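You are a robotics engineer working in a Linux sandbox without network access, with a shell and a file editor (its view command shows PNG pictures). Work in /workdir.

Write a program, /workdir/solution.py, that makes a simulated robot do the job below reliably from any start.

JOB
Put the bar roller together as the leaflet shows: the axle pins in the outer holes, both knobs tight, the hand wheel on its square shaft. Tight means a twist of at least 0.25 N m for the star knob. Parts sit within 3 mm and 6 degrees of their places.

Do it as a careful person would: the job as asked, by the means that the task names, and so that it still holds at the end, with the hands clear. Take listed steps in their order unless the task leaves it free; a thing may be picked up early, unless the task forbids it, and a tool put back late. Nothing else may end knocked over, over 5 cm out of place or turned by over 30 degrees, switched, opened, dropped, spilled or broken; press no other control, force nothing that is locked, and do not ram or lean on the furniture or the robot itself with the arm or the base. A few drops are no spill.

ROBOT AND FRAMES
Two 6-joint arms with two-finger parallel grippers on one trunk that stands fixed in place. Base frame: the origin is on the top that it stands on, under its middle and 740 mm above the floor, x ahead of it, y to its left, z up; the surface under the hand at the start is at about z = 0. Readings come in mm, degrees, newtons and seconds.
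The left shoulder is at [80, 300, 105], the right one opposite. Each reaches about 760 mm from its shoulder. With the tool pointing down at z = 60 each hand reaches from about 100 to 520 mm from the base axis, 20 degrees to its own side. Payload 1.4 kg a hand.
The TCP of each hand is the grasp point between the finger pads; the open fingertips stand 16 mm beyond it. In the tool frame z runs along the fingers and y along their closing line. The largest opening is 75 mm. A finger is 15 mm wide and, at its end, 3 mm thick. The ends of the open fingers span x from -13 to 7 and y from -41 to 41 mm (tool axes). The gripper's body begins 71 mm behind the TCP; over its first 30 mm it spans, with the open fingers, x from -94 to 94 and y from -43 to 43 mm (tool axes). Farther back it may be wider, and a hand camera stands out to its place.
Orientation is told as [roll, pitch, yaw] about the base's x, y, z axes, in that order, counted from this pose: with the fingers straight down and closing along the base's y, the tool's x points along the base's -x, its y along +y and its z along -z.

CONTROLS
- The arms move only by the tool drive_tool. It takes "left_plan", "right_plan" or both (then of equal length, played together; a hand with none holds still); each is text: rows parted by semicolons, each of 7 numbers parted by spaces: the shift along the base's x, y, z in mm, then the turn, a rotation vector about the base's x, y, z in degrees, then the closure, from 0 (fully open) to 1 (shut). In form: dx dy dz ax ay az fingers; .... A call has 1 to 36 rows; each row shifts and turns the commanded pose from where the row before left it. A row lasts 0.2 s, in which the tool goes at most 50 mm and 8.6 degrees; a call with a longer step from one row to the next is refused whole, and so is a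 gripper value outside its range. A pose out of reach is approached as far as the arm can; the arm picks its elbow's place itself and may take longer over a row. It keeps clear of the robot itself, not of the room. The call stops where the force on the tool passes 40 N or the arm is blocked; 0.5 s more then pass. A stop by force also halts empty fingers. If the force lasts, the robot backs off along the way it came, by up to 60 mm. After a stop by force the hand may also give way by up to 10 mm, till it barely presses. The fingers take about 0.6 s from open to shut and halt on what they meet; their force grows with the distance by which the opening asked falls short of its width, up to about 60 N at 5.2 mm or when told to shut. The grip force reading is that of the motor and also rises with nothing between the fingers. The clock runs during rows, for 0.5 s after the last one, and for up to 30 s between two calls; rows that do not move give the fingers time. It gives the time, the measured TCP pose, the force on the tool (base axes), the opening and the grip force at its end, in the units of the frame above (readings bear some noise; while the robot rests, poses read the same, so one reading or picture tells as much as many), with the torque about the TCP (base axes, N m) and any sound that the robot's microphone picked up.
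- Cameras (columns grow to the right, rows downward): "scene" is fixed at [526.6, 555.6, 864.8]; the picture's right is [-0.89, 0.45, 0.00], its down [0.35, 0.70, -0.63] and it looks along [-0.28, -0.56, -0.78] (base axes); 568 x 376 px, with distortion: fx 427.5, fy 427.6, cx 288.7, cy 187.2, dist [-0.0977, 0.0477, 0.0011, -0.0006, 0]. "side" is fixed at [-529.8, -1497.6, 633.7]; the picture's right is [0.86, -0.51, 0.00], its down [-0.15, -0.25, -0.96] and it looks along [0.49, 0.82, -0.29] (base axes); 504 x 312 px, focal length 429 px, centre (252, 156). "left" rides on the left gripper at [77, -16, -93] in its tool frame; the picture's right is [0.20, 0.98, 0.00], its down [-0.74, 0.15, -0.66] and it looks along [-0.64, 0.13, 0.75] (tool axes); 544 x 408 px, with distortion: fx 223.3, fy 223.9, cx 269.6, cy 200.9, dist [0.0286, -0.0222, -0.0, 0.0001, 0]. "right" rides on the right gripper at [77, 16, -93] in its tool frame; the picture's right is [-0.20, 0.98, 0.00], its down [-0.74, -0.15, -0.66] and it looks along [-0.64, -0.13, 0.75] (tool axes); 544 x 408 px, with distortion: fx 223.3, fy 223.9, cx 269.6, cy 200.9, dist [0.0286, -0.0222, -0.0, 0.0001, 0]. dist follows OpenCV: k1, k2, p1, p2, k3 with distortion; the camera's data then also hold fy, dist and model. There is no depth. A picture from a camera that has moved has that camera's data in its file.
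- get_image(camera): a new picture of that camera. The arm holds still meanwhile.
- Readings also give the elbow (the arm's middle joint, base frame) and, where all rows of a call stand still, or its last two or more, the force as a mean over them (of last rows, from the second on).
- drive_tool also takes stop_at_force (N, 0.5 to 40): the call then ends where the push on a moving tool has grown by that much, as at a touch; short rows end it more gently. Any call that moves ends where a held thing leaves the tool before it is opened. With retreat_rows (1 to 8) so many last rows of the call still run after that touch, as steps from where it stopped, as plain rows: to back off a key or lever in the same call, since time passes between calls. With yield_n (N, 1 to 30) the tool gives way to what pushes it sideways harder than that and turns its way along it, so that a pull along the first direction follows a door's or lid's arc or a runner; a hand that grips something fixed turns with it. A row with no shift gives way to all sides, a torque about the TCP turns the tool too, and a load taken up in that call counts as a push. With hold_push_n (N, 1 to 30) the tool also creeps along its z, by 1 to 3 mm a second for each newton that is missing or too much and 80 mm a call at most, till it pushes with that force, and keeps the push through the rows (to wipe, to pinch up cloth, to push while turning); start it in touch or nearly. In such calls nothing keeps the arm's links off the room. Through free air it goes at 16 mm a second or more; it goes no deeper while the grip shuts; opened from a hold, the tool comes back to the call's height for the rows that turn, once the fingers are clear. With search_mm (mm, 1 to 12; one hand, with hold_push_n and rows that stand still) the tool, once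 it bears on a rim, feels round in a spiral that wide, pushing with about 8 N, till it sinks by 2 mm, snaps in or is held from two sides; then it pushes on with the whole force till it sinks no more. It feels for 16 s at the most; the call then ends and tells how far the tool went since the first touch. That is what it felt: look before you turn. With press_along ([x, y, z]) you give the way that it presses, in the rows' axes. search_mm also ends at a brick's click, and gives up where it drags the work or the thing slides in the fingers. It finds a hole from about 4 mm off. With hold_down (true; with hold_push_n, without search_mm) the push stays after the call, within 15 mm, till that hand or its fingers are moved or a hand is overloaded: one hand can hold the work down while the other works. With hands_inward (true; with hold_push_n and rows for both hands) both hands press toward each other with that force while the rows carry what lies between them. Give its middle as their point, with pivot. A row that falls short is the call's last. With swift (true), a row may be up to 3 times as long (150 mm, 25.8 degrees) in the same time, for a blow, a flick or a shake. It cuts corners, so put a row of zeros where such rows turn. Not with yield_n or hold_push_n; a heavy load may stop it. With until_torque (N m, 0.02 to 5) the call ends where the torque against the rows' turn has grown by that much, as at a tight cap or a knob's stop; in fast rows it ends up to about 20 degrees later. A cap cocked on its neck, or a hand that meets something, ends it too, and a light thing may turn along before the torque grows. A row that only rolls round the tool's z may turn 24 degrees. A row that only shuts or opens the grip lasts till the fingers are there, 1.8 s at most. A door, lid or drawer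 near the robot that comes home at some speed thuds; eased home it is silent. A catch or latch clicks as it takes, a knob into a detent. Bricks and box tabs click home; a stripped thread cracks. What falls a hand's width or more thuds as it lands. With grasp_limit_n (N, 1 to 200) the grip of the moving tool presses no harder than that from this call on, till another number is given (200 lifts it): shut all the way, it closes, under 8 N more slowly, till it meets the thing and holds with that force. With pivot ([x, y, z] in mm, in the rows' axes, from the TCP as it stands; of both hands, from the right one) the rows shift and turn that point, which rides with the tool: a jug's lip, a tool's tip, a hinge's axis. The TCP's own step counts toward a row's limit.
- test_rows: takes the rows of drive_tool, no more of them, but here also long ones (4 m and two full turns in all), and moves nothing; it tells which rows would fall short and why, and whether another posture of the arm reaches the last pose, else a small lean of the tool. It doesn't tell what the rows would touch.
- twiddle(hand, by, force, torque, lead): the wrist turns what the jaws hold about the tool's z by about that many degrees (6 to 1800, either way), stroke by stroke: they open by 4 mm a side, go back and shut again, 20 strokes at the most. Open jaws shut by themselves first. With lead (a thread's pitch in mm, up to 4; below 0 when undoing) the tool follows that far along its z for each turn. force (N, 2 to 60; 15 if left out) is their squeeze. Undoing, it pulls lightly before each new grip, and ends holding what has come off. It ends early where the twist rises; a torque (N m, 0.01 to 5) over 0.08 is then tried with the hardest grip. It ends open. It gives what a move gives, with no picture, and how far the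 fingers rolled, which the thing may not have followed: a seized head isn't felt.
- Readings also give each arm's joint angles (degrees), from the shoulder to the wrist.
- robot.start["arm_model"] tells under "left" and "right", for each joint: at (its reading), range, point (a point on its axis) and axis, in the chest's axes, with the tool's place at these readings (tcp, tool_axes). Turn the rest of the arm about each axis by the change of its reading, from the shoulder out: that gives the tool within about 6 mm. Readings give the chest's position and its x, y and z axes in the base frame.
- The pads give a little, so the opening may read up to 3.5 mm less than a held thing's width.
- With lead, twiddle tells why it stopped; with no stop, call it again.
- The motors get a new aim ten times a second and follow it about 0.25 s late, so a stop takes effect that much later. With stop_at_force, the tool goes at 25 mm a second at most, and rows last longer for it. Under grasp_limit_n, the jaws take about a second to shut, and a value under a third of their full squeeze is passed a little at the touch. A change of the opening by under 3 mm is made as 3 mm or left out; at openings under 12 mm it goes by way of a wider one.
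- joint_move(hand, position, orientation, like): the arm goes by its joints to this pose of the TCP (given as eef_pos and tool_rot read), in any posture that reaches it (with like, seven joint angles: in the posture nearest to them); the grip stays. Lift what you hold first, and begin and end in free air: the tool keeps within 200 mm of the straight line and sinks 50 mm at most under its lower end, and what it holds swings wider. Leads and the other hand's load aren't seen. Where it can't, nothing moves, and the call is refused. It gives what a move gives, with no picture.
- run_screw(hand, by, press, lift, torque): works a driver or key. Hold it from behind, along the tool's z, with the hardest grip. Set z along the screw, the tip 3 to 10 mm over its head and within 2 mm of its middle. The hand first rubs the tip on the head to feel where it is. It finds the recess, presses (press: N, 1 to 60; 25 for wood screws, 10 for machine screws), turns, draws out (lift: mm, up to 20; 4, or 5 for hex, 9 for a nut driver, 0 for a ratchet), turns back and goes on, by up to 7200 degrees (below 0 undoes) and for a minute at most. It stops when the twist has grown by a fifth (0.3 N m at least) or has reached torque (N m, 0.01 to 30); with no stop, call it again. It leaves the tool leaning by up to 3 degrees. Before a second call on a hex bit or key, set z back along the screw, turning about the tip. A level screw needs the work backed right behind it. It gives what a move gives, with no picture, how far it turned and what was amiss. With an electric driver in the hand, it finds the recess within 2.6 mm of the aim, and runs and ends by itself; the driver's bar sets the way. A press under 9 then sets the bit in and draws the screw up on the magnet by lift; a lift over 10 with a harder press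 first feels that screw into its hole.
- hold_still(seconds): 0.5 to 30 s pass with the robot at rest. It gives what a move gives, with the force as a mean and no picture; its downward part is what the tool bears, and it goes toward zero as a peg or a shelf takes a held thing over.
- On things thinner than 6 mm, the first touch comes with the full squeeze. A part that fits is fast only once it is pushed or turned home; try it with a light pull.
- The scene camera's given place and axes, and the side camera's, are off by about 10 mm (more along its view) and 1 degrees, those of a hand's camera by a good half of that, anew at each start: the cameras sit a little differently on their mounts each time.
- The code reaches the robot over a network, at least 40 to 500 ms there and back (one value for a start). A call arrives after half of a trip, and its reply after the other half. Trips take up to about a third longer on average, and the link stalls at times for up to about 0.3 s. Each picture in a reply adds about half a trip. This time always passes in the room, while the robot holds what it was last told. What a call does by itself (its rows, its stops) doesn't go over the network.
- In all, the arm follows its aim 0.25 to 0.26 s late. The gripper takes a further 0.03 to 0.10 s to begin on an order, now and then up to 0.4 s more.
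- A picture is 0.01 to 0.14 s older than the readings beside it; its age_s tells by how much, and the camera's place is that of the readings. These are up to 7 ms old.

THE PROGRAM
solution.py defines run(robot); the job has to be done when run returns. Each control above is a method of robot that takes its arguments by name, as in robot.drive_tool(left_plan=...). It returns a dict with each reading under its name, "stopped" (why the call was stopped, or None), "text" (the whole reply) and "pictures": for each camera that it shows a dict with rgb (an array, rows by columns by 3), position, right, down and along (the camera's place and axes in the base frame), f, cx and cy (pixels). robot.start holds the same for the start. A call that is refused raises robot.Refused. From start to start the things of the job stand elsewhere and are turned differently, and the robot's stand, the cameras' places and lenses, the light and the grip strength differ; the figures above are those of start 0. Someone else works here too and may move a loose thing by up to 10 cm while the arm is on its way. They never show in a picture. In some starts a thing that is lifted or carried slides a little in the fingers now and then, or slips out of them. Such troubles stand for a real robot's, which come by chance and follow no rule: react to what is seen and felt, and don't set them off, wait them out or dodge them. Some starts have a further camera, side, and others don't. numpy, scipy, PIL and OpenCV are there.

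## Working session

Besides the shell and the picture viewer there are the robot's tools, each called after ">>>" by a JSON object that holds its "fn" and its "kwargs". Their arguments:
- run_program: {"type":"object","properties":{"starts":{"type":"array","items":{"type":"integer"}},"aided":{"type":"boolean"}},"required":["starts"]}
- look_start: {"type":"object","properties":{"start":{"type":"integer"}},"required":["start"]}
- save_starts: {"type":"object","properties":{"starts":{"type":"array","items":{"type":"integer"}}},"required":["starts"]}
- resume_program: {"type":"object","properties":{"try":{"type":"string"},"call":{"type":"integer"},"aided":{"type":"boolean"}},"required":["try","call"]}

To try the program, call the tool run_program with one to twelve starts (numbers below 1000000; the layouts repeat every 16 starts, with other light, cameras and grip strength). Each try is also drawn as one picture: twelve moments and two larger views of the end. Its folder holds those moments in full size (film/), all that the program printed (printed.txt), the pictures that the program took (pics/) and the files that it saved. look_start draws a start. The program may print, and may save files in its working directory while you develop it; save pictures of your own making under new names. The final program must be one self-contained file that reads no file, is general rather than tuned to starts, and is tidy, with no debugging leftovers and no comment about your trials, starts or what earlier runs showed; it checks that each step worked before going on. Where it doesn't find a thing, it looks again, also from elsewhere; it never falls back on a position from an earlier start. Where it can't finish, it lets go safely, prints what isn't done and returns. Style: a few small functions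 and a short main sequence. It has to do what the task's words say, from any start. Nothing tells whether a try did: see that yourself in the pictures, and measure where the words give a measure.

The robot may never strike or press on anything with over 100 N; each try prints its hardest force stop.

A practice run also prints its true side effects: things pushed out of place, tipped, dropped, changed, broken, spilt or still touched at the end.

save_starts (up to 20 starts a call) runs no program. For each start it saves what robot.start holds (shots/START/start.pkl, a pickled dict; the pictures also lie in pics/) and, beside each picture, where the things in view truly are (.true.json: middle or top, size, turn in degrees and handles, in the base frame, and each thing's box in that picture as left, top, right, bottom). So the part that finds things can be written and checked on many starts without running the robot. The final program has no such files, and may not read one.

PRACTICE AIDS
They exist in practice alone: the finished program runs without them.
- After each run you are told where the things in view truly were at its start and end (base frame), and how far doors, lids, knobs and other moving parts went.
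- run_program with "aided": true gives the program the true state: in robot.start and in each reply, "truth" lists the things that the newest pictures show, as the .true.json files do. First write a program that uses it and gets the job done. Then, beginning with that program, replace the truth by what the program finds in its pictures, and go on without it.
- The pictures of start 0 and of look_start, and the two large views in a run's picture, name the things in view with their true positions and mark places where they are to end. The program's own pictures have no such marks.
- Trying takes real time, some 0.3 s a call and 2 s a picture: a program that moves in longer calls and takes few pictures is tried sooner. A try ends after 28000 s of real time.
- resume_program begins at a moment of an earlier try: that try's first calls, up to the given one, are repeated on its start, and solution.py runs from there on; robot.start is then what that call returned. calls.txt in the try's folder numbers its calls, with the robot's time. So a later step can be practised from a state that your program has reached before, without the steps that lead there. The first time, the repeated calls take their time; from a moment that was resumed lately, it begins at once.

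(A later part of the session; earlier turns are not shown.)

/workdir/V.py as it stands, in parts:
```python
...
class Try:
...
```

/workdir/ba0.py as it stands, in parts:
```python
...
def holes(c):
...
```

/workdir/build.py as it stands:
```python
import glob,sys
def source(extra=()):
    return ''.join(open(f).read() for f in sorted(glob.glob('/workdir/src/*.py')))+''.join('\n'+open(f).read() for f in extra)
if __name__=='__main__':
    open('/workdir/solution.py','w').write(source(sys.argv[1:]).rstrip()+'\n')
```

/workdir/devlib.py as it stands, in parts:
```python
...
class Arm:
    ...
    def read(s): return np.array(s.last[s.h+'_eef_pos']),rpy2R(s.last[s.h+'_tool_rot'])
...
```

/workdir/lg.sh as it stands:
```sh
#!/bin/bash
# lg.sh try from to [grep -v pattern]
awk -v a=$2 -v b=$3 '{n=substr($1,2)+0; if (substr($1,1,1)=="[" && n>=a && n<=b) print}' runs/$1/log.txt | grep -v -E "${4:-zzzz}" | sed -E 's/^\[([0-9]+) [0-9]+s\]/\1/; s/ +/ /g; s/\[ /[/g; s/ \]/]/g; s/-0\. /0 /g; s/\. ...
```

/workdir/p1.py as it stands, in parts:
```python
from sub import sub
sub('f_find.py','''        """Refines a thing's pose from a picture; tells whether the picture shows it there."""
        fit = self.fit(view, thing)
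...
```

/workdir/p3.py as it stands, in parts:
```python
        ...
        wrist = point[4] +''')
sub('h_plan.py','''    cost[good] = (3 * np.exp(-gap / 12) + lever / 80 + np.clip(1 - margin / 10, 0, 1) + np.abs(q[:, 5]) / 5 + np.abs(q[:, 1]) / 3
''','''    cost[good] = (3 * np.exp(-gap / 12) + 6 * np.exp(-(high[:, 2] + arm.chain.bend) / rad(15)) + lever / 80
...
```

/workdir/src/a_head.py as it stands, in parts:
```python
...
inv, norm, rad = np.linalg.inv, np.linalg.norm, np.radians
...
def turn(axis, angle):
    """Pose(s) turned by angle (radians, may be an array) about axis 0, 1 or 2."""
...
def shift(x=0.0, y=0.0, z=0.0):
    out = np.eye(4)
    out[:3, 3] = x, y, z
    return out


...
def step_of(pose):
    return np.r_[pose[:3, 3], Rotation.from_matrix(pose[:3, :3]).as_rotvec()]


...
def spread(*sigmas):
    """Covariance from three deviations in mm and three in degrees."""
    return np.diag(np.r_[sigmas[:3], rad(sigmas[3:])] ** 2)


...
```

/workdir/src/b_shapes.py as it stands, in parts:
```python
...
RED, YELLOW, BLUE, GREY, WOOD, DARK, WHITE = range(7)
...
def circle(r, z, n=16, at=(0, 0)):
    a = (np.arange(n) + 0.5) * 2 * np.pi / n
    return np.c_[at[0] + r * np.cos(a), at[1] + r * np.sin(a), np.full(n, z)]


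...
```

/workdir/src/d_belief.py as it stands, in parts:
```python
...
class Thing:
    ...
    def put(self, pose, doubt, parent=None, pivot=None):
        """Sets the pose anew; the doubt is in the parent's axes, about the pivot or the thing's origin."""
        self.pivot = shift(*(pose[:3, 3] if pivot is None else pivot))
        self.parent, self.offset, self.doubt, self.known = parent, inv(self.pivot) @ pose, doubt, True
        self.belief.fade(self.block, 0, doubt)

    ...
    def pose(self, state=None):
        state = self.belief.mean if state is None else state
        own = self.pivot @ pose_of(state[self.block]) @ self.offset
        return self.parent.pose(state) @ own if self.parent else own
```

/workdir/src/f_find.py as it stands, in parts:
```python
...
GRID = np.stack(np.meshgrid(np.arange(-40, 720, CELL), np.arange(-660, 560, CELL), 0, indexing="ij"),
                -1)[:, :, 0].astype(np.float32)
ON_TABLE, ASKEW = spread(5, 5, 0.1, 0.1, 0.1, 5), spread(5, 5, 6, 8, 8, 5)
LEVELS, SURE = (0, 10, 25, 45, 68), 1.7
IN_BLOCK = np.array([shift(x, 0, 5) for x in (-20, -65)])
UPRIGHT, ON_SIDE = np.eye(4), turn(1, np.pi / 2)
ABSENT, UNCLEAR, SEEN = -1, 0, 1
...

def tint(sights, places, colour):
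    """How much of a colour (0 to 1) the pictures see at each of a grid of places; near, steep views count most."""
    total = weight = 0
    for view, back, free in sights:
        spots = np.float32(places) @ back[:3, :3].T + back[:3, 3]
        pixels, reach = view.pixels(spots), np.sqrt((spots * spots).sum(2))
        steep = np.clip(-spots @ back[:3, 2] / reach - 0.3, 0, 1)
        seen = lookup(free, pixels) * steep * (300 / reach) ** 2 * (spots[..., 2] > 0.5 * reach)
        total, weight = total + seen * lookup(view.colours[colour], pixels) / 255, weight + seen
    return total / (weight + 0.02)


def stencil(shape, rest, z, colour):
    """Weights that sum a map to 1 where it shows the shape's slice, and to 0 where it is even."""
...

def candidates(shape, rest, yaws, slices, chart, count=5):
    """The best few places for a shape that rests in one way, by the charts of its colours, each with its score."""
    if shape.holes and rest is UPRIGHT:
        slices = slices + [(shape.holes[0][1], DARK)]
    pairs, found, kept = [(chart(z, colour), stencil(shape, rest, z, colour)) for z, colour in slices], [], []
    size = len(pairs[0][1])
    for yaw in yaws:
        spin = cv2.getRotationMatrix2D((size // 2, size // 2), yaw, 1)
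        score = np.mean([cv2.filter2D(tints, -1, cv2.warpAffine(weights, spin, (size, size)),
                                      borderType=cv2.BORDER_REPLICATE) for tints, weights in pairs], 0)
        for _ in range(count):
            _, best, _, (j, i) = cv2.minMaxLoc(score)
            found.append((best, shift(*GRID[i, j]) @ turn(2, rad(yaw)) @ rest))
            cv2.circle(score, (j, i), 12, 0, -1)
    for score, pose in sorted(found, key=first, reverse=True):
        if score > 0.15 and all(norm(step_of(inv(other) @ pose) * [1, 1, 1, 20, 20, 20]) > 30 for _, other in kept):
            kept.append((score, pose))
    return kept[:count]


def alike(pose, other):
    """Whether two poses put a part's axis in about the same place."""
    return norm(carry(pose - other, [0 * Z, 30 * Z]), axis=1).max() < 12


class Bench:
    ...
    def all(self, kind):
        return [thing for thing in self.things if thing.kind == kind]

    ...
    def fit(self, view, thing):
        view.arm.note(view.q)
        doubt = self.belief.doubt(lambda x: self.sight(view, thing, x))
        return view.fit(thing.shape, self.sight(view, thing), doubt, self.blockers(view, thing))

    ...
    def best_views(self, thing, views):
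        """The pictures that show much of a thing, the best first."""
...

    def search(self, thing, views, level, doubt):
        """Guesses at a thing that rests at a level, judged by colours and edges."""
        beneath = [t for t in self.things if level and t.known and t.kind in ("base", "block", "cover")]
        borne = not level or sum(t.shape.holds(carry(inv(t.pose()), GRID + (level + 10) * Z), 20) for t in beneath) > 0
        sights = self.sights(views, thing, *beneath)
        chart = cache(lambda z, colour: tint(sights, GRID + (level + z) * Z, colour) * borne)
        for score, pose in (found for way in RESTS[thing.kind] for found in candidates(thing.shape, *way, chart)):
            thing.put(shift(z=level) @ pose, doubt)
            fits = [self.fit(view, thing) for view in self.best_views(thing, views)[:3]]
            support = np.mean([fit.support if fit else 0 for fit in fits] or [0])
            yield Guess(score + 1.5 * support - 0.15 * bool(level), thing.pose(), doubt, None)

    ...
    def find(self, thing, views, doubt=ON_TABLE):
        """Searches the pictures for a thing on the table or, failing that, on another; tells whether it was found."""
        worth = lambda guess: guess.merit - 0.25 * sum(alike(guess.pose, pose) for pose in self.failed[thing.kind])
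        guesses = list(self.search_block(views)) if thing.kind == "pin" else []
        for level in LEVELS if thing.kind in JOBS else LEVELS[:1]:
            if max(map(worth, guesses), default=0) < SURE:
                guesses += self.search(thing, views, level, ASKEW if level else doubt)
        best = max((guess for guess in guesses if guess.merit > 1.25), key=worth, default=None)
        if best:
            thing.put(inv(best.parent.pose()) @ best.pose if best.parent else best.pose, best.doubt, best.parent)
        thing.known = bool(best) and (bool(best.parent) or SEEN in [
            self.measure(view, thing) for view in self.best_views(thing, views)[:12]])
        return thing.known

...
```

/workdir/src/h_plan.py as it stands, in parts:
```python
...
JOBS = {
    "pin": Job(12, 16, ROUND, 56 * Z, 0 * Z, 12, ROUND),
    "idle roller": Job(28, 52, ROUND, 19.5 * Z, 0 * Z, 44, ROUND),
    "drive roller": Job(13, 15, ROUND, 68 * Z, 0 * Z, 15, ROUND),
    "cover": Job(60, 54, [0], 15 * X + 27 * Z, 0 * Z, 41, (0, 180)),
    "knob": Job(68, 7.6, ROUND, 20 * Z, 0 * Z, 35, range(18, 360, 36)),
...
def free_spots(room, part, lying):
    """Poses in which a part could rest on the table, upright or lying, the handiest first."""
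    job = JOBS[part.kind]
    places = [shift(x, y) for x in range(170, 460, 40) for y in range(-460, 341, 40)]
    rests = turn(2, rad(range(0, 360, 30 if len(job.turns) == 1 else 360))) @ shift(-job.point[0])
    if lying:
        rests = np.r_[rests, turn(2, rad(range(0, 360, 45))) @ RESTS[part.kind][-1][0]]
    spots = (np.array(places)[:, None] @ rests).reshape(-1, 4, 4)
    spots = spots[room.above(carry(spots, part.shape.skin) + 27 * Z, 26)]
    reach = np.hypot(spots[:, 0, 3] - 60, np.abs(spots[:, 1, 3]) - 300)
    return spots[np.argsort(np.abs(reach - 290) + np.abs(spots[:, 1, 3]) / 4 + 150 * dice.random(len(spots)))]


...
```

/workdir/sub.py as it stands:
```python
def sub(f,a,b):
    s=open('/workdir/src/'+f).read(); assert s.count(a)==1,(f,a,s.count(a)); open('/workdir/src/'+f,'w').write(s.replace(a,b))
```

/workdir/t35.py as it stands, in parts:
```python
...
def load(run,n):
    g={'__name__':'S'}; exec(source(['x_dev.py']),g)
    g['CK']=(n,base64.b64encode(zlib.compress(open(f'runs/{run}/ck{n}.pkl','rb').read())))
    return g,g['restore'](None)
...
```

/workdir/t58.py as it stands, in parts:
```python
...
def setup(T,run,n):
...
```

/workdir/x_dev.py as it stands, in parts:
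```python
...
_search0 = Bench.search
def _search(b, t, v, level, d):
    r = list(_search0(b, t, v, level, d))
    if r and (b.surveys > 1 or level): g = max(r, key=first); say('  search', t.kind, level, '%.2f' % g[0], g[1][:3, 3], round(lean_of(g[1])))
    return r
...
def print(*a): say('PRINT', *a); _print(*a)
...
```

>>> {"fn": "resume_program", "kwargs": {"try": "033_start48", "call": 748, "aided": true}}

```text
start 48: the program ran to its end; ended at 1670 s after 248 calls; force stops 0; side effects: none; picture: runs/035_start48/film.png
truly, at the start (base frame, mm): axle pin middle [202.0, 240.0, 39.0], turned -108.0 degrees; idle roller middle [332.0, 253.0, 15.0], turned -156.0 degrees; axle pin middle [188.0, 198.0, 39.0], turned -108.0 degrees; idle roller middle [451.0, -20.0, 15.0], turned -103.0 degrees; drive roller middle [203.0, -19.0, 51.0], turned 80.0 degrees; cover plate middle [304.0, -359.0, 15.0], turned -91.0 degrees; hand wheel middle [577.0, -326.0, 14.0], turned -169.0 degrees; star knob middle [435.0, -130.0, 11.0], turned 54.0 degrees; star knob middle [217.0, -253.0, 11.0], turned -2.0 degrees; axle block middle [182.0, 179.0, 11.0], turned -108.0 degrees; leaflet middle [601.0, 49.0, 133.0], turned -91.0 degrees
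truly, at the end (base frame, mm): axle pin middle [316.0, -146.0, 46.0], turned 14.0 degrees; idle roller middle [316.0, -13.0, 43.0], turned 115.0 degrees; axle pin middle [316.0, -14.0, 46.0], turned -165.0 degrees; idle roller middle [316.0, -146.0, 43.0], turned -119.0 degrees; drive roller middle [368.0, -80.0, 64.0], turned 66.0 degrees; cover plate middle [342.0, -80.0, 75.0], turned -90.0 degrees; hand wheel middle [577.0, -326.0, 14.0], turned -169.0 degrees; star knob middle [372.0, -156.0, 79.0], turned -61.0 degrees; star knob middle [372.0, -4.0, 79.0], turned -78.0 degrees; axle block middle [182.0, 179.0, 11.0], turned -108.0 degrees
the knob is not where it should be
calls 996 sim 1670 s cpu 155 s
```

```bash
cd /workdir; ./lg.sh 035_start48 748 920 "glide" | cut -c1-200 | head -70
```

```text
748 STEP TROUBLE
749 travel left [0 -30 110 80 90 0.] [216.4 307.7 194.2]
752 travel right [0 -30 110 80 90 0.] [221.8 -297.4 196.5]
791 search knob 0 1.80 [491.6 -202.1 6.7] 45
791 find knob True [488.9 -202.8 6.7 -1.3 48.2 71.] TRUE 372 -4 z68 t0 | 496 -202 z-10 t45
791 STEP knob (56, -76)
792 grip right 51 -> 51.1 0.0
794 plan knob right 6.6 tilt 70 
794 grip right 51 -> 51.1 0.0
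795 travel right [16.4 24.8 90.9 36.1 95.6 -13.8] [497.6 -195.1 65.9]
796 knob ok 0.54/0.9/13 [490.1 -201.6 6.7 -2.2 48.4 72.9] TRUE 496 -202 z-10 t45 y111
798 knob ok 0.56/1.0/15 [490.5 -201.3 6.7 -2.2 48.4 72.9] TRUE 496 -202 z-10 t45 y111
801 knob ?? 0.32/1.7/-9 [490.5 -201.3 6.7 -2.2 48.4 72.9] TRUE 496 -202 z-10 t45 y111
802 grip right 0 -> 35.1 59.7
803 knob ?? 0.38/2.0/-2 H[20.6 0 10.6 -32.7 64.9 -46.4] B[176.3 -125.2 6.7 -2.3 48.3 72.1] TRUE 496 -202 z-10 t45 y111
805 knob ?? 0.40/1.7/0 H[20.6 0 10.6 -32.7 64.9 -46.4] B[175.4 -125.4 43.6 -2 48.5 72.2] TRUE 495 -201 z27 t45 y112
806 travel right [-0.5 19.3 98.6 80.1 19.4 -109.4] [366.9 -156.8 126.6]
807 knob ?? 0.39/1.6/-1 H[20.6 0 10.6 -32.7 64.9 -46.4] B[53.3 -76.4 102.2 -0.8 1.2 150.8] TRUE 369 -159 z101 t2 y-180
810 knob ?? 0.41/2.1/0 H[20.6 0 10.6 -32.7 64.9 -46.4] B[55.8 -75.2 84.1 -0.3 0.2 150.6] TRUE 372 -158 z84 t2 y-180
813 knob ok 0.42/1.9/1 H[20.6 0.5 8.9 -34 64.7 -44.8] B[56.1 -77.7 78.8 1.3 1.3 149.2] TRUE 372 -158 z78 t1 y179
818 knob ?? 0.38/1.6/-2 H[20.6 0 10.6 -32.7 64.9 -46.4] B[56.4 -74.2 76.3 -1.9 -2.5 150.1] TRUE 372 -157 z75 t6 y179
820 knob ok 0.59/2.2/14 H[23.1 1.7 19.8 -25.6 46.2 -46.5] B[53.7 -66.2 71 13.9 -23.9 145.9] TRUE 372 -157 z74 t6 y178
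822 knob ok 0.61/3.6/14 H[19.9 0.1 13.3 -24.8 49 -49.2] B[56.1 -76.2 73.9 0.2 -1.3 149.2] TRUE 372 -156 z75 t0 y176
826 grip right 44 -> 43.7 0.0
827 knob ok 0.61/1.4/17 B[55.8 -76.1 72.9 0.3 0.6 32.4] TRUE 372 -156 z75 t0 y57
829 knob ok 0.49/2.5/7 B[55.8 -76 73.7 -0.2 0.4 35.1] TRUE 372 -156 z75 t0 y57
830 travel right [0 -30 110 80 90 0.] [219.7 -300.5 192.5]
832 grip right 51 -> 50.7 0.1
834 grip right 51 -> 50.7 0.1
835 travel right [23.9 16.3 83.7 81.5 73.3 -96.1] [370.2 -156.2 129.5]
836 knob NO 0.21/2.3/-19 B[55.8 -76.1 73.7 -0.2 0.4 34.7] TRUE 372 -156 z75 t0 y57
837 knob NO 0.33/4.7/-11 B[55.8 -76.1 73.7 -0.2 0.4 34.3] TRUE 372 -156 z75 t0 y57
837 PRINT the knob is not where it should be
837 STEP TROUBLE
838 travel left [0 -30 110 80 90 0.] [215.4 306.7 192.4]
840 knob ok 0.83/5.5/31 B[55.8 -75.6 73.4 1.4 0 55.9] TRUE 372 -156 z75 t0 y57
841 travel right [0 -30 110 80 90 0.] [218 -298.3 194.8]
880 grip right 51 -> 50.7 0.1
882 grip right 51 -> 50.7 0.1
883 travel right [24.4 16.3 84.4 69.5 86.8 -8.3] [363.9 -156.3 128.5]
884 pin ?? 0.39/0.3/0 B[-0.2 65.9 12 1.7 -0.1 -165.2] TRUE 316 -14 z12 t0 y-165
884 knob ok 0.86/2.9/40 B[55.6 -76 74 1.2 2 56.6] TRUE 372 -156 z75 t0 y57
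888 knob ok 0.67/0.6/25 B[55.6 -76 74 1 2 54.9] TRUE 372 -156 z75 t0 y57
889 grip right 0 -> 35.5 60.2
892 grip right 51 -> 51.4 0.0
894 knob ok 0.71/2.0/27 B[55.9 -75.9 73.4 -1.2 1.5 -62.] TRUE 372 -156 z74 t0 y-62
896 grip right 0 -> 35.5 60.2
899 grip right 51 -> 51.4 0.0
901 knob ok 0.72/1.7/29 B[55.9 -75.9 72.9 2.3 0.7 178.6] TRUE 372 -156 z74 t0 y179
902 grip right 0 -> 34.4 59.6
905 grip right 51 -> 51.4 0.1
907 knob ok 0.64/1.7/22 B[56 -76 72.6 0.7 1.6 59.7] TRUE 372 -156 z73 t0 y60
908 grip right 0 -> 35.1 60.4
911 grip right 51 -> 51.1 0.1
913 knob ok 0.75/1.8/31 B[55.9 -75.9 71.9 -1.1 1.3 -59.] TRUE 372 -156 z73 t0 y-60
914 grip right 0 -> 35.5 60.3
917 grip right 51 -> 51.4 0.1
919 knob ok 0.70/1.7/27 B[55.8 -75.9 71.7 -2.2 -0.5 -179.4] TRUE 372 -156 z73 t0 y-179
```

```bash
cd /workdir && cat > t59.py <<'EOF'
from t58 import *
for run,n in (('033_start48',748),('033_start48',797),('033_start49',110)):
    T=Try(run); b,views,truth=setup(T,run,n); t=[t for t in b.all('knob') if not t.known][0]
    b.found=[]; b.find(t,views); p=t.pose(); out=[]
    for spin in range(-36,36,6):
        t.put(p@turn(2,rad(spin)),spread(2,2,.5,2,2,4))
        F=[b.fit(v,t) for v in b.best_views(t,views)[:6]]
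        out.append('%d:%.2f'%(36+spin,np.mean([f.support for f in F if f])))
    print(run,*out)
EOF
python3 t59.py
```

```text
033_start48 0:0.73 6:0.72 12:0.68 18:0.64 24:0.58 30:0.57 36:0.56 42:0.62 48:0.66 54:0.70 60:0.75 66:0.76
033_start48 0:0.78 6:0.75 12:0.74 18:0.72 24:0.70 30:0.69 36:0.61 42:0.70 48:0.72 54:0.74 60:0.76 66:0.78
033_start49 0:0.53 6:0.54 12:0.55 18:0.58 24:0.64 30:0.71 36:0.76 42:0.80 48:0.80 54:0.80 60:0.69 66:0.63
```

```bash
cd /workdir && python3 - <<'EOF'
from sub import sub
s=open('src/f_find.py').read()
a=s.index('UPRIGHT, ON_SIDE'); b=s.index('def tint')
s=s[:a]+'''UPRIGHT, ON_SIDE = [np.eye(4)], turn(1, np.pi / 2)
TIPPED = [turn(2, rad(yaw)) @ shift(-11, 0, 6.7) @ turn(1, rad(45)) @ turn(2, rad(spin))
          for yaw in range(0, 360, 20) for spin in range(0, 72, 18)]
ABSENT, UNCLEAR, SEEN = -1, 0, 1
Guess = namedtuple("Guess", "merit pose doubt parent")

# For each kind, the ways it may rest: poses that look alike by colour, the yaws to try,
# and the slices (height, colour) by which it is recognised.
RESTS = {
    "base": [(UPRIGHT, range(0, 360, 5), [(24, BLUE)])],
    "leaflet": [(UPRIGHT, range(-45, 46, 3), [(4, WHITE)])],
    "block": [(UPRIGHT, range(0, 360, 5), [(18, WOOD)])],
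    "cover": [(UPRIGHT, range(0, 360, 4), [(7, GREY)])],
    "wheel": [(UPRIGHT, range(0, 90, 5), [(18, YELLOW)])],
    "knob": [(UPRIGHT, range(0, 72, 12), [(18, RED)]), (TIPPED, [0], [(18, RED)])],
    "idle roller": [(UPRIGHT, [0], [(27, GREY)]), ([shift(-15, 0, 22) @ ON_SIDE], range(0, 180, 12), [(22, GREY)])],
    "drive roller": [(UPRIGHT, [0], [(27, YELLOW), (70, GREY)]),
                     ([shift(-30, 0, 22) @ ON_SIDE], range(0, 360, 8), [(22, YELLOW), (22, GREY)])],
    "pin": [(UPRIGHT, [0], [(15, GREY), (35, GREY), (55, GREY)]),
            (turn(2, rad([0, 180])) @ shift(-34, 0, 6) @ ON_SIDE, range(0, 180, 6), [(6, GREY)])],
}


'''+s[b:]
a=s.index('def candidates'); b=s.index('def alike')
s=s[:a]+'''def candidates(shape, rests, yaws, slices, chart, count=5):
    """The best few poses of a shape that rests in one way, by the charts of its colours, each with its score."""
    if shape.holes and rests is UPRIGHT:
        slices = slices + [(shape.holes[0][1], DARK)]
    pairs, found, kept = [(chart(z, colour), stencil(shape, rests[0], z, colour)) for z, colour in slices], [], []
    size = len(pairs[0][1])
    for yaw in yaws:
        spin = cv2.getRotationMatrix2D((size // 2, size // 2), yaw, 1)
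        score = np.mean([cv2.filter2D(tints, -1, cv2.warpAffine(weights, spin, (size, size)),
                                      borderType=cv2.BORDER_REPLICATE) for tints, weights in pairs], 0)
        for _ in range(count):
            _, best, _, (j, i) = cv2.minMaxLoc(score)
            found.append((best, shift(*GRID[i, j]) @ turn(2, rad(yaw))))
            cv2.circle(score, (j, i), 12, 0, -1)
    for score, place in sorted(found, key=first, reverse=True):
        if score > 0.15 and all(norm(step_of(inv(other) @ place) * [1, 1, 1, 20, 20, 20]) > 30 for _, other in kept):
            kept.append((score, place))
    return [(score, place @ rest) for score, place in kept[:count] for rest in rests]


'''+s[b:]
open('src/f_find.py','w').write(s)
sub('f_find.py','def search(self, thing, views, level, doubt):\n        """Guesses at a thing that rests at a level, judged','def search(self, thing, views, level, way, doubt):\n        """Guesses at a thing that rests at a level in one way, judged')
sub('f_find.py','''        chart = cache(lambda z, colour: tint(sights, GRID + (level + z) * Z, colour) * borne)
        for score, pose in (found for way in RESTS[thing.kind] for found in candidates(thing.shape, *way, chart)):
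''','''        chart = lambda z, colour: tint(sights, GRID + (level + z) * Z, colour) * borne
        for score, pose in candidates(thing.shape, *way, chart):
''')
sub('f_find.py','''        for level in LEVELS if thing.kind in JOBS else LEVELS[:1]:
            if max(map(worth, guesses), default=0) < SURE:
                guesses += self.search(thing, views, level, ASKEW if level else doubt)''','''        for level, way in product(LEVELS if thing.kind in JOBS else [0], RESTS[thing.kind]):
            if max(map(worth, guesses), default=0) < SURE:
                guesses += self.search(thing, views, level, way, ASKEW if level else doubt)''')
sub('h_plan.py','RESTS[part.kind][-1][0]]','RESTS[part.kind][-1][0][0]]')
s=open('x_dev.py').read()
s=s.replace("def _search(b, t, v, level, d):\n    r = list(_search0(b, t, v, level, d))","def _search(b, t, v, level, *a):\n    r = list(_search0(b, t, v, level, *a))")
open('x_dev.py','w').write(s)
EOF
cat t7.py; (timeout 570 python3 t58.py 0 'knob|roller|cover|wheel' '033_start*' '031_start*' > v/a.txt 2>&1 & timeout 570 python3 t58.py 1 'knob|roller|cover|wheel' '033_start*' '031_start*' > v/b.txt 2>&1; wait); sort v/a.txt v/b.txt
```

```text
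from S import *
import time,sys,os
class R: pass
NAMES={'wheel':'hand wheel','cover':'cover plate','block':'axle block','knob':'star knob','pin':'axle pin'}
def setup(n):
    s,L=survey(n); r=R(); r.start=s; b=Bench(r)
    for a in b.arms:
        V=[a.view(l['pic']) for l in L if l['h']==a.hand]; a.learn_camera(V); b.views=getattr(b,'views',[])+V
    return b
def fmt(p): return '(%.0f,%.0f,%.0f°%s)'%(p[0,3],p[1,3],np.degrees(yaw_of(p)),' L' if lean_of(p)>45 else '')
def err(t,n):
    c={'cover':(27,0,0),'leaflet':(96,0,0),'drive roller':(0,0,50.5)}.get(t.kind,(0,0,0)); p=carry(t.pose(),c)
    T=[x for x in truths(n) if x['name']==NAMES.get(t.kind,t.kind)]
    if not T: return None
    x=min(T,key=lambda x:norm(p[:2]-x['centre'][:2])); dy=np.degrees(yaw_of(t.pose()))-x['yaw']-(90 if t.kind in('cover','leaflet') else 0)
    return np.r_[p[:2]-x['centre'][:2],wrap(dy,{'knob':72,'wheel':90,'drive roller':90,'idle roller':1e-6}.get(t.kind,360))]
if __name__=='__main__':
    for n in map(int,sys.argv[1:]):
        t0=time.time(); b=setup(n); out=[]
        for t in b.things[:int(os.environ.get('N',10))]:
            ok=b.find(t,b.views,spread(20,20,.3,.1,.1,5) if t is b.base else ON_TABLE); e=err(t,n)

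            out.append(f"{t.kind[:2]}{'' if ok else '!!'}"+('' if e is None else '(%.0f,%.0f,%.0f)'%tuple(e)))
        print(n,' '.join(out),*[(b.belief.mean[a.foot_error]*D6)[3:5] for a in b.arms if hasattr(a,'foot_error')],'%.0fs'%(time.time()-t0),flush=True)
031_start44 1045 drive roller True OK  | good 1.42 [359. -96.  47.] t90 | bad 1.19 [364. -89.  32.] t90 | now [357. -96.  48.] 91 (361.0, -90.0, 50.0, 90) 31s
031_start44 1357 knob True OK  | good 1.87 [434. -65.  11.] t0 | bad [] | now [433. -67.  11.] 0 (436.0, -58.0, 11.0, 0) 3s
031_start44 576 idle roller True OK  | good 2.00 [238.  15.  15.] t0 | bad 1.46 [235.  45.  15.] t0 | now [237.  16.  15.] 0 (239.0, 19.0, 15.0, 0) 4s
031_start44 743 drive roller True OK  | good 1.52 [ 169. -126.   22.] t90 | bad 1.02 [189. -86.  22.] t90 | now [ 169. -126.   22.] 90 (175.0, -124.0, 22.0, 90) 24s
031_start44 743 idle roller True OK  | good 1.85 [ 240. -105.   15.] t0 | bad 0.78 [ 518. -345.   15.] t0 | now [ 239. -104.   15.] 0 (244.0, -101.0, 15.0, 180) 4s
031_start44 934 drive roller True OK  | good 1.70 [363. 321.  22.] t90 | bad 1.28 [360. 284.  22.] t90 | now [364. 321.  22.] 90 (357.0, 328.0, 22.0, 90) 25s
031_start46 375 cover True OK  | good 0.36 [216. -42.  40.] t0 | bad 1.60 [227. -39.  40.] t0 | now [224. -43.  45.] 20 (218.0, -41.0, 45.0, 19) 26s
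031_start47 470 idle roller True OK  | good 2.02 [ 212. -160.   15.] t0 | bad 0.93 [ 620. -392.   15.] t0 | now [ 213. -160.   15.] 0 (213.0, -163.0, 15.0, 180) 4s
031_start47 582 drive roller True OK  | good 1.76 [ 212. -158.   51.] t0 | bad 0.57 [  25. -392.   51.] t0 | now [ 213. -158.   51.] 0 (213.0, -161.0, 51.0, 0) 4s
031_start47 681 cover True OK  | good 2.31 [ 304. -406.   15.] t0 | bad 1.77 [ 331. -393.   15.] t0 | now [ 304. -405.   15.] 0 (304.0, -409.0, 15.0, 0) 6s
033_start48 320 idle roller True BAD | good [] | bad 1.62 [478. -72.  15.] t0 | now [480. -71.  15.] 0 None 19s
033_start48 482 cover True OK  | good 2.23 [ 322. -308.   15.] t0 | bad 1.32 [ 324. -278.   15.] t0 | now [ 323. -308.   15.] 0 (323.0, -310.0, 15.0, 0) 7s
033_start48 748 knob True OK  | good 1.94 [ 496. -197.   14.] t45 | bad 1.29 [ 498. -197.   11.] t0 | now [ 495. -197.   14.] 45 (496.0, -202.0, 14.0, 45) 31s
033_start48 797 knob True OK  | good 1.95 [ 496. -197.   14.] t45 | bad 1.28 [ 501. -197.   11.] t0 | now [ 495. -198.   14.] 45 (496.0, -202.0, 14.0, 45) 29s
033_start49 110 knob True OK  | good 1.65 [ -1. -70.  14.] t45 | bad 1.38 [ -4. -72.  11.] t0 | now [ -5. -67.  14.] 45 (2.0, -66.0, 14.0, 46) 58s
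033_start51 1157 wheel True BAD | good [] | bad 1.73 [ 575. -358.   12.] t0 | now [ 576. -359.   12.] 0 (565.0, -363.0, 14.0, 0) 5s
033_start51 322 idle roller True OK  | good 1.99 [ 220. -135.   15.] t0 | bad 0.78 [ 595. -352.   15.] t0 | now [ 220. -136.   15.] 0 (215.0, -136.0, 15.0, 0) 4s
033_start51 485 idle roller True OK  | good 2.02 [ 265. -312.   15.] t0 | bad 0.75 [ 620. -365.   15.] t0 | now [ 265. -312.   15.] 0 (257.0, -314.0, 15.0, 0) 4s
033_start51 724 knob True OK  | good 2.29 [ 246. -200.   11.] t0 | bad [] | now [ 246. -200.   11.] 0 (238.0, -200.0, 11.0, 0) 2s
033_start53 149 idle roller True BAD | good [] | bad 2.00 [242.  52.  15.] t0 | now [243.  53.  15.] 0 (230.0, 48.0, 15.0, 0) 3s
033_start53 209 idle roller True BAD | good 1.94 [120.  98.  15.] t0 | bad 1.03 [295. -10.  15.] t0 | now [121.  98.  15.] 0 (109.0, 97.0, 15.0, 0) 4s
033_start53 536 knob True BAD | good [] | bad 1.56 [126.  38.  11.] t0 | now [125.  28.  11.] 0 (106.0, 26.0, 11.0, 180) 59s
033_start53 590 knob True BAD | good [] | bad 1.64 [126.  38.  11.] t0 | now [125.  30.  11.] 0 (106.0, 26.0, 11.0, 180) 53s
```

```bash
cd /workdir && (N=12 timeout 570 python3 t7.py 0 1 2 3 4 5 6 7 > v/a.txt 2>&1 & N=12 timeout 570 python3 t7.py 8 9 10 11 12 13 14 15 > v/b.txt 2>&1; wait); cat v/a.txt v/b.txt
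```

```text
0 ba le(-7,3,1) wh(0,2,0) co(-1,2,0) bl(-5,0,1) dr(-4,1,5) kn(-2,0,0) kn(-3,3,1) id(-6,1,-0) id(-4,3,-0) pi(-5,0,1) pi(-5,1,1) [-0.2  -0.27] [-0.3  -0.64] 63s
1 ba le(-9,6,0) wh(-3,2,1) co(-2,2,0) bl(-10,1,1) dr(-8,4,1) kn(-6,1,0) kn(-6,1,1) id(-14,3,-0) id(-8,5,0) pi(-11,1,1) pi(-11,1,1) [-0.16  0.11] [-0.01 -0.23] 56s
2 ba le(-14,16,2) wh(-1,17,2) co(-8,5,1) bl(-15,8,1) dr(-14,6,-3) kn(-2,13,2) kn(-5,13,1) id(-12,10,0) id(-15,12,-0) pi(-15,8,1) pi(-16,8,1) [-0.11 -0.61] [-0.16 -1.1 ] 62s
3 ba le(0,5,1) wh(9,3,1) co(9,3,1) bl(2,0,1) dr(4,-1,-0) kn(6,-1,1) kn(3,2,0) id(5,-0,0) id(2,2,-0) pi(1,1,1) pi(1,1,1) [ 0.12 -0.78] [-0.21 -0.15] 63s
4 ba le(-1,2,0) wh(6,-1,1) co(4,-1,-0) bl(-1,-1,0) dr(-0,0,10) kn(1,-2,1) kn(2,0,1) id(-2,1,-0) id(-0,-1,-0) pi(-1,-1,0) pi(-2,-1,0) [-0.13 -0.23] [-0.22 -0.8 ] 58s
5 ba le(3,13,2) wh(20,13,2) co(22,6,2) bl(2,6,2) dr(15,6,11) kn(19,0,2) kn(9,3,2) id(11,2,0) id(10,-0,0) pi(2,7,2) pi(-0,8,2) [-0.1  -0.79] [-0.43  0.13] 58s
6 ba le(-5,-16,-1) wh(-10,-13,-2) co(-14,-3,-1) bl(-0,-4,-1) dr(-4,-0,-12) kn(-8,-1,-2) kn(-6,-4,-2) id(1,-8,-0) id(-5,-4,-0) pi(1,-4,-1) pi(1,-4,-1) [-0.22 -0.46] [-0.02 -1.05] 61s
7 ba le(-3,-7,-0) wh(-3,-7,-1) co(-7,-3,-0) bl(1,-5,-1) dr(-2,-2,29) kn(-5,-3,-1) kn(-2,-1,-1) id(1,-3,0) id(0,-2,-0) pi(3,-5,-1) pi(3,-4,-1) [-0.05 -0.74] [-0.02 -1.14] 59s
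8 ba le(-6,-1,-0) wh(-6,-2,-1) co(-7,1,-0) bl(-3,-1,-0) dr(-3,-1,-10) kn(-6,0,-1) kn(-6,0,-0) id(-3,-2,-0) id(-4,2,0) pi(-2,-1,-0) pi(-1,-1,-0) [ 0.06 -0.96] [-0.05 -0.81] 59s
9 ba le(-4,-19,-1) wh(-8,-20,-1) co(-8,-14,-1) bl(3,-9,-1) dr(0,-13,-3) kn(-7,-9,-2) kn(-10,-10,-1) id(3,-12,-0) id(-4,-15,-0) pi(3,-7,-1) pi(4,-7,-1) [ 0.02 -1.29] [ 0.07 -1.21] 63s
10 ba le(-8,-14,-1) wh(-16,-11,-2) co(-16,-2,-2) bl(-0,-3,-1) dr(-2,-7,-35) kn(-6,0,-2) kn(-12,-10,-1) id(-9,-2,-0) id(-6,-10,-0) pi(0,-3,-1) pi(1,-2,-1) [-0.28 -0.16] [-0.32 -0.71] 60s
11 ba le(-4,19,2) wh(12,13,2) co(15,7,2) bl(-7,4,2) dr(1,3,23) kn(8,13,2) kn(4,15,2) id(-5,10,0) id(1,15,0) pi(-8,5,2) pi(-9,6,2) [-0.15 -0.47] [-0.27 -0.81] 61s
12 ba le(-6,-13,-1) wh(-11,-12,-2) co(-13,-6,-2) bl(0,-6,-1) dr(-5,-4,27) kn(-10,-2,-1) kn(-13,-9,-2) id(0,-3,-0) id(-3,-4,0) pi(2,-6,-1) pi(3,-6,-1) [-0.08 -0.8 ] [-0.49 -0.89] 58s
13 ba le(-10,1,0) wh(-6,-2,-0) co(-7,0,-0) bl(-7,-0,-0) dr(-7,0,4) kn(-7,0,0) kn(-7,1,0) id(-7,0,-0) id(-8,0,-0) pi(-7,-0,-0) pi(-7,1,-0) [-0.09 -1.04] [-0.34 -0.3 ] 57s
14 ba le(3,-5,-1) wh(6,-4,-1) co(4,-1,-0) bl(7,-1,-1) dr(4,-1,32) kn(4,-1,-0) kn(5,-3,-0) id(7,0,0) id(7,-3,0) pi(8,-2,-1) pi(8,-1,-1) [-0.11 -0.87] [-0.23 -0.42] 60s
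15 ba le(-4,3,0) wh(-1,1,-1) co(-2,3,0) bl(-2,2,0) dr(-1,3,-20) kn(-1,3,0) kn(-2,2,0) id(-1,3,-0) id(-3,2,-0) pi(-1,2,0) pi(-1,2,0) [ 0.05 -0.5 ] [-0.22 -0.32] 58s
```

```bash
cd /workdir && awk 'length>120{print FILENAME":"FNR": "length": "$0}' src/*.py; python3 build.py && python3 -m pyflakes solution.py 2>&1 | head; python3 - <<'EOF'
import ast,re,collections
s=open('solution.py').read(); t=ast.parse(s)
names=collections.Counter(re.findall(r'[A-Za-z_]\w*',s))
defs=set()
for n in ast.walk(t):
    if isinstance(n,(ast.FunctionDef,ast.ClassDef)): defs.add(n.name)
    if isinstance(n,ast.Name) and isinstance(n.ctx,ast.Store): defs.add(n.id)
    if isinstance(n,ast.Attribute) and isinstance(n.ctx,ast.Store): defs.add(n.attr)
    if isinstance(n,ast.alias): defs.add(n.asname or n.name)
print([d for d in defs if names[d]<2])
print(sorted(((n.end_lineno-n.lineno+1,n.name) for n in ast.walk(t) if isinstance(n,ast.FunctionDef)),reverse=True)[:12])
print(len(s.split('\n')))
EOF
```

```text
src/e_arm.py:36: 121:         return self.footing(state) @ self.chain.tool((self.q if q is None else q) + state[self.error] + state[self.play])
src/f_find.py:112: 122:                  view.shadow([(shape, self.sight(view, frame), 0) for shape, frame in fixed] + self.blockers(view, *but)))
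src/h_plan.py:47: 121:     grasps = shift(*job.point) @ turn(2, rad(holds)) @ turn(1, -rad(tilt)) @ DOWN @ turn(0, rad(cant)) @ shift(*-job.pad)
python3.13: No module named pyflakes
['run', 'Y']
[(26, 'set_in'), (25, 'tighten'), (22, 'route'), (21, 'choose'), (20, 'rough'), (19, 'stand_down'), (19, 'refine'), (18, 'install'), (18, 'candidates'), (17, 'measure_square'), (17, 'joints'), (17, 'drive')]
1571
```

```bash
cd /workdir && ls && wc -l src/* && cat build.py
```

```text
S.py
V.py
__pycache__
ba0.pkl
ba0.py
build.py
bun.py
cal0.pkl
cal0.py
cam.py
cov.py
devlib.py
dims.py
edge.py
exp.py
kfit.py
kin.py
lg.sh
mk.sh
mont.py
o1
o2
old
oracle2.pkl
oracle_q.pkl
p1.py
p2.py
p3.py
pics
pm.py
runs
shots
shots.py
solution.py
src
start0
sub.py
t1.py
t10.py
t11.py
t12.py
t13.py
t14.py
t15.py
t16.py
t17.py
t18.py
t19.py
t2.py
t20.py
t21.py
t22.py
t23.py
t24.py
t25.py
t26.py
t27.py
t28.py
t29.py
t3.py
t30.py
t31.py
t32.py
t33.py
t34.py
t35.py
t36.py
t37.py
t38.py
t39.py
t4.py
t40.py
t41.py
t42.py
t43.py
t44.py
t45.py
t46.py
t47.py
t48.py
t49.py
t5.py
t50.py
t51.py
t52.py
t53.py
t54.py
t55.py
t56.py
t57.py
t58.py
t59.py
t6.py
t7.py
t8.py
t9.py
tr.sh
v
x_chaos.py
x_ck.py
x_dev.py
x_exp.py
x_fr.py
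x_orc.py
x_survey.py
  156 src/a_head.py
  197 src/b_shapes.py
  161 src/c_view.py
   65 src/d_belief.py
  177 src/e_arm.py
  178 src/f_find.py
  121 src/g_room.py
  135 src/h_plan.py
  353 src/i_work.py
   27 src/z_main.py
 1570 total
import glob,sys
def source(extra=()):
    return ''.join(open(f).read() for f in sorted(glob.glob('/workdir/src/*.py')))+''.join('\n'+open(f).read() for f in extra)
if __name__=='__main__':
    open('/workdir/solution.py','w').write(source(sys.argv[1:]).rstrip()+'\n')
```

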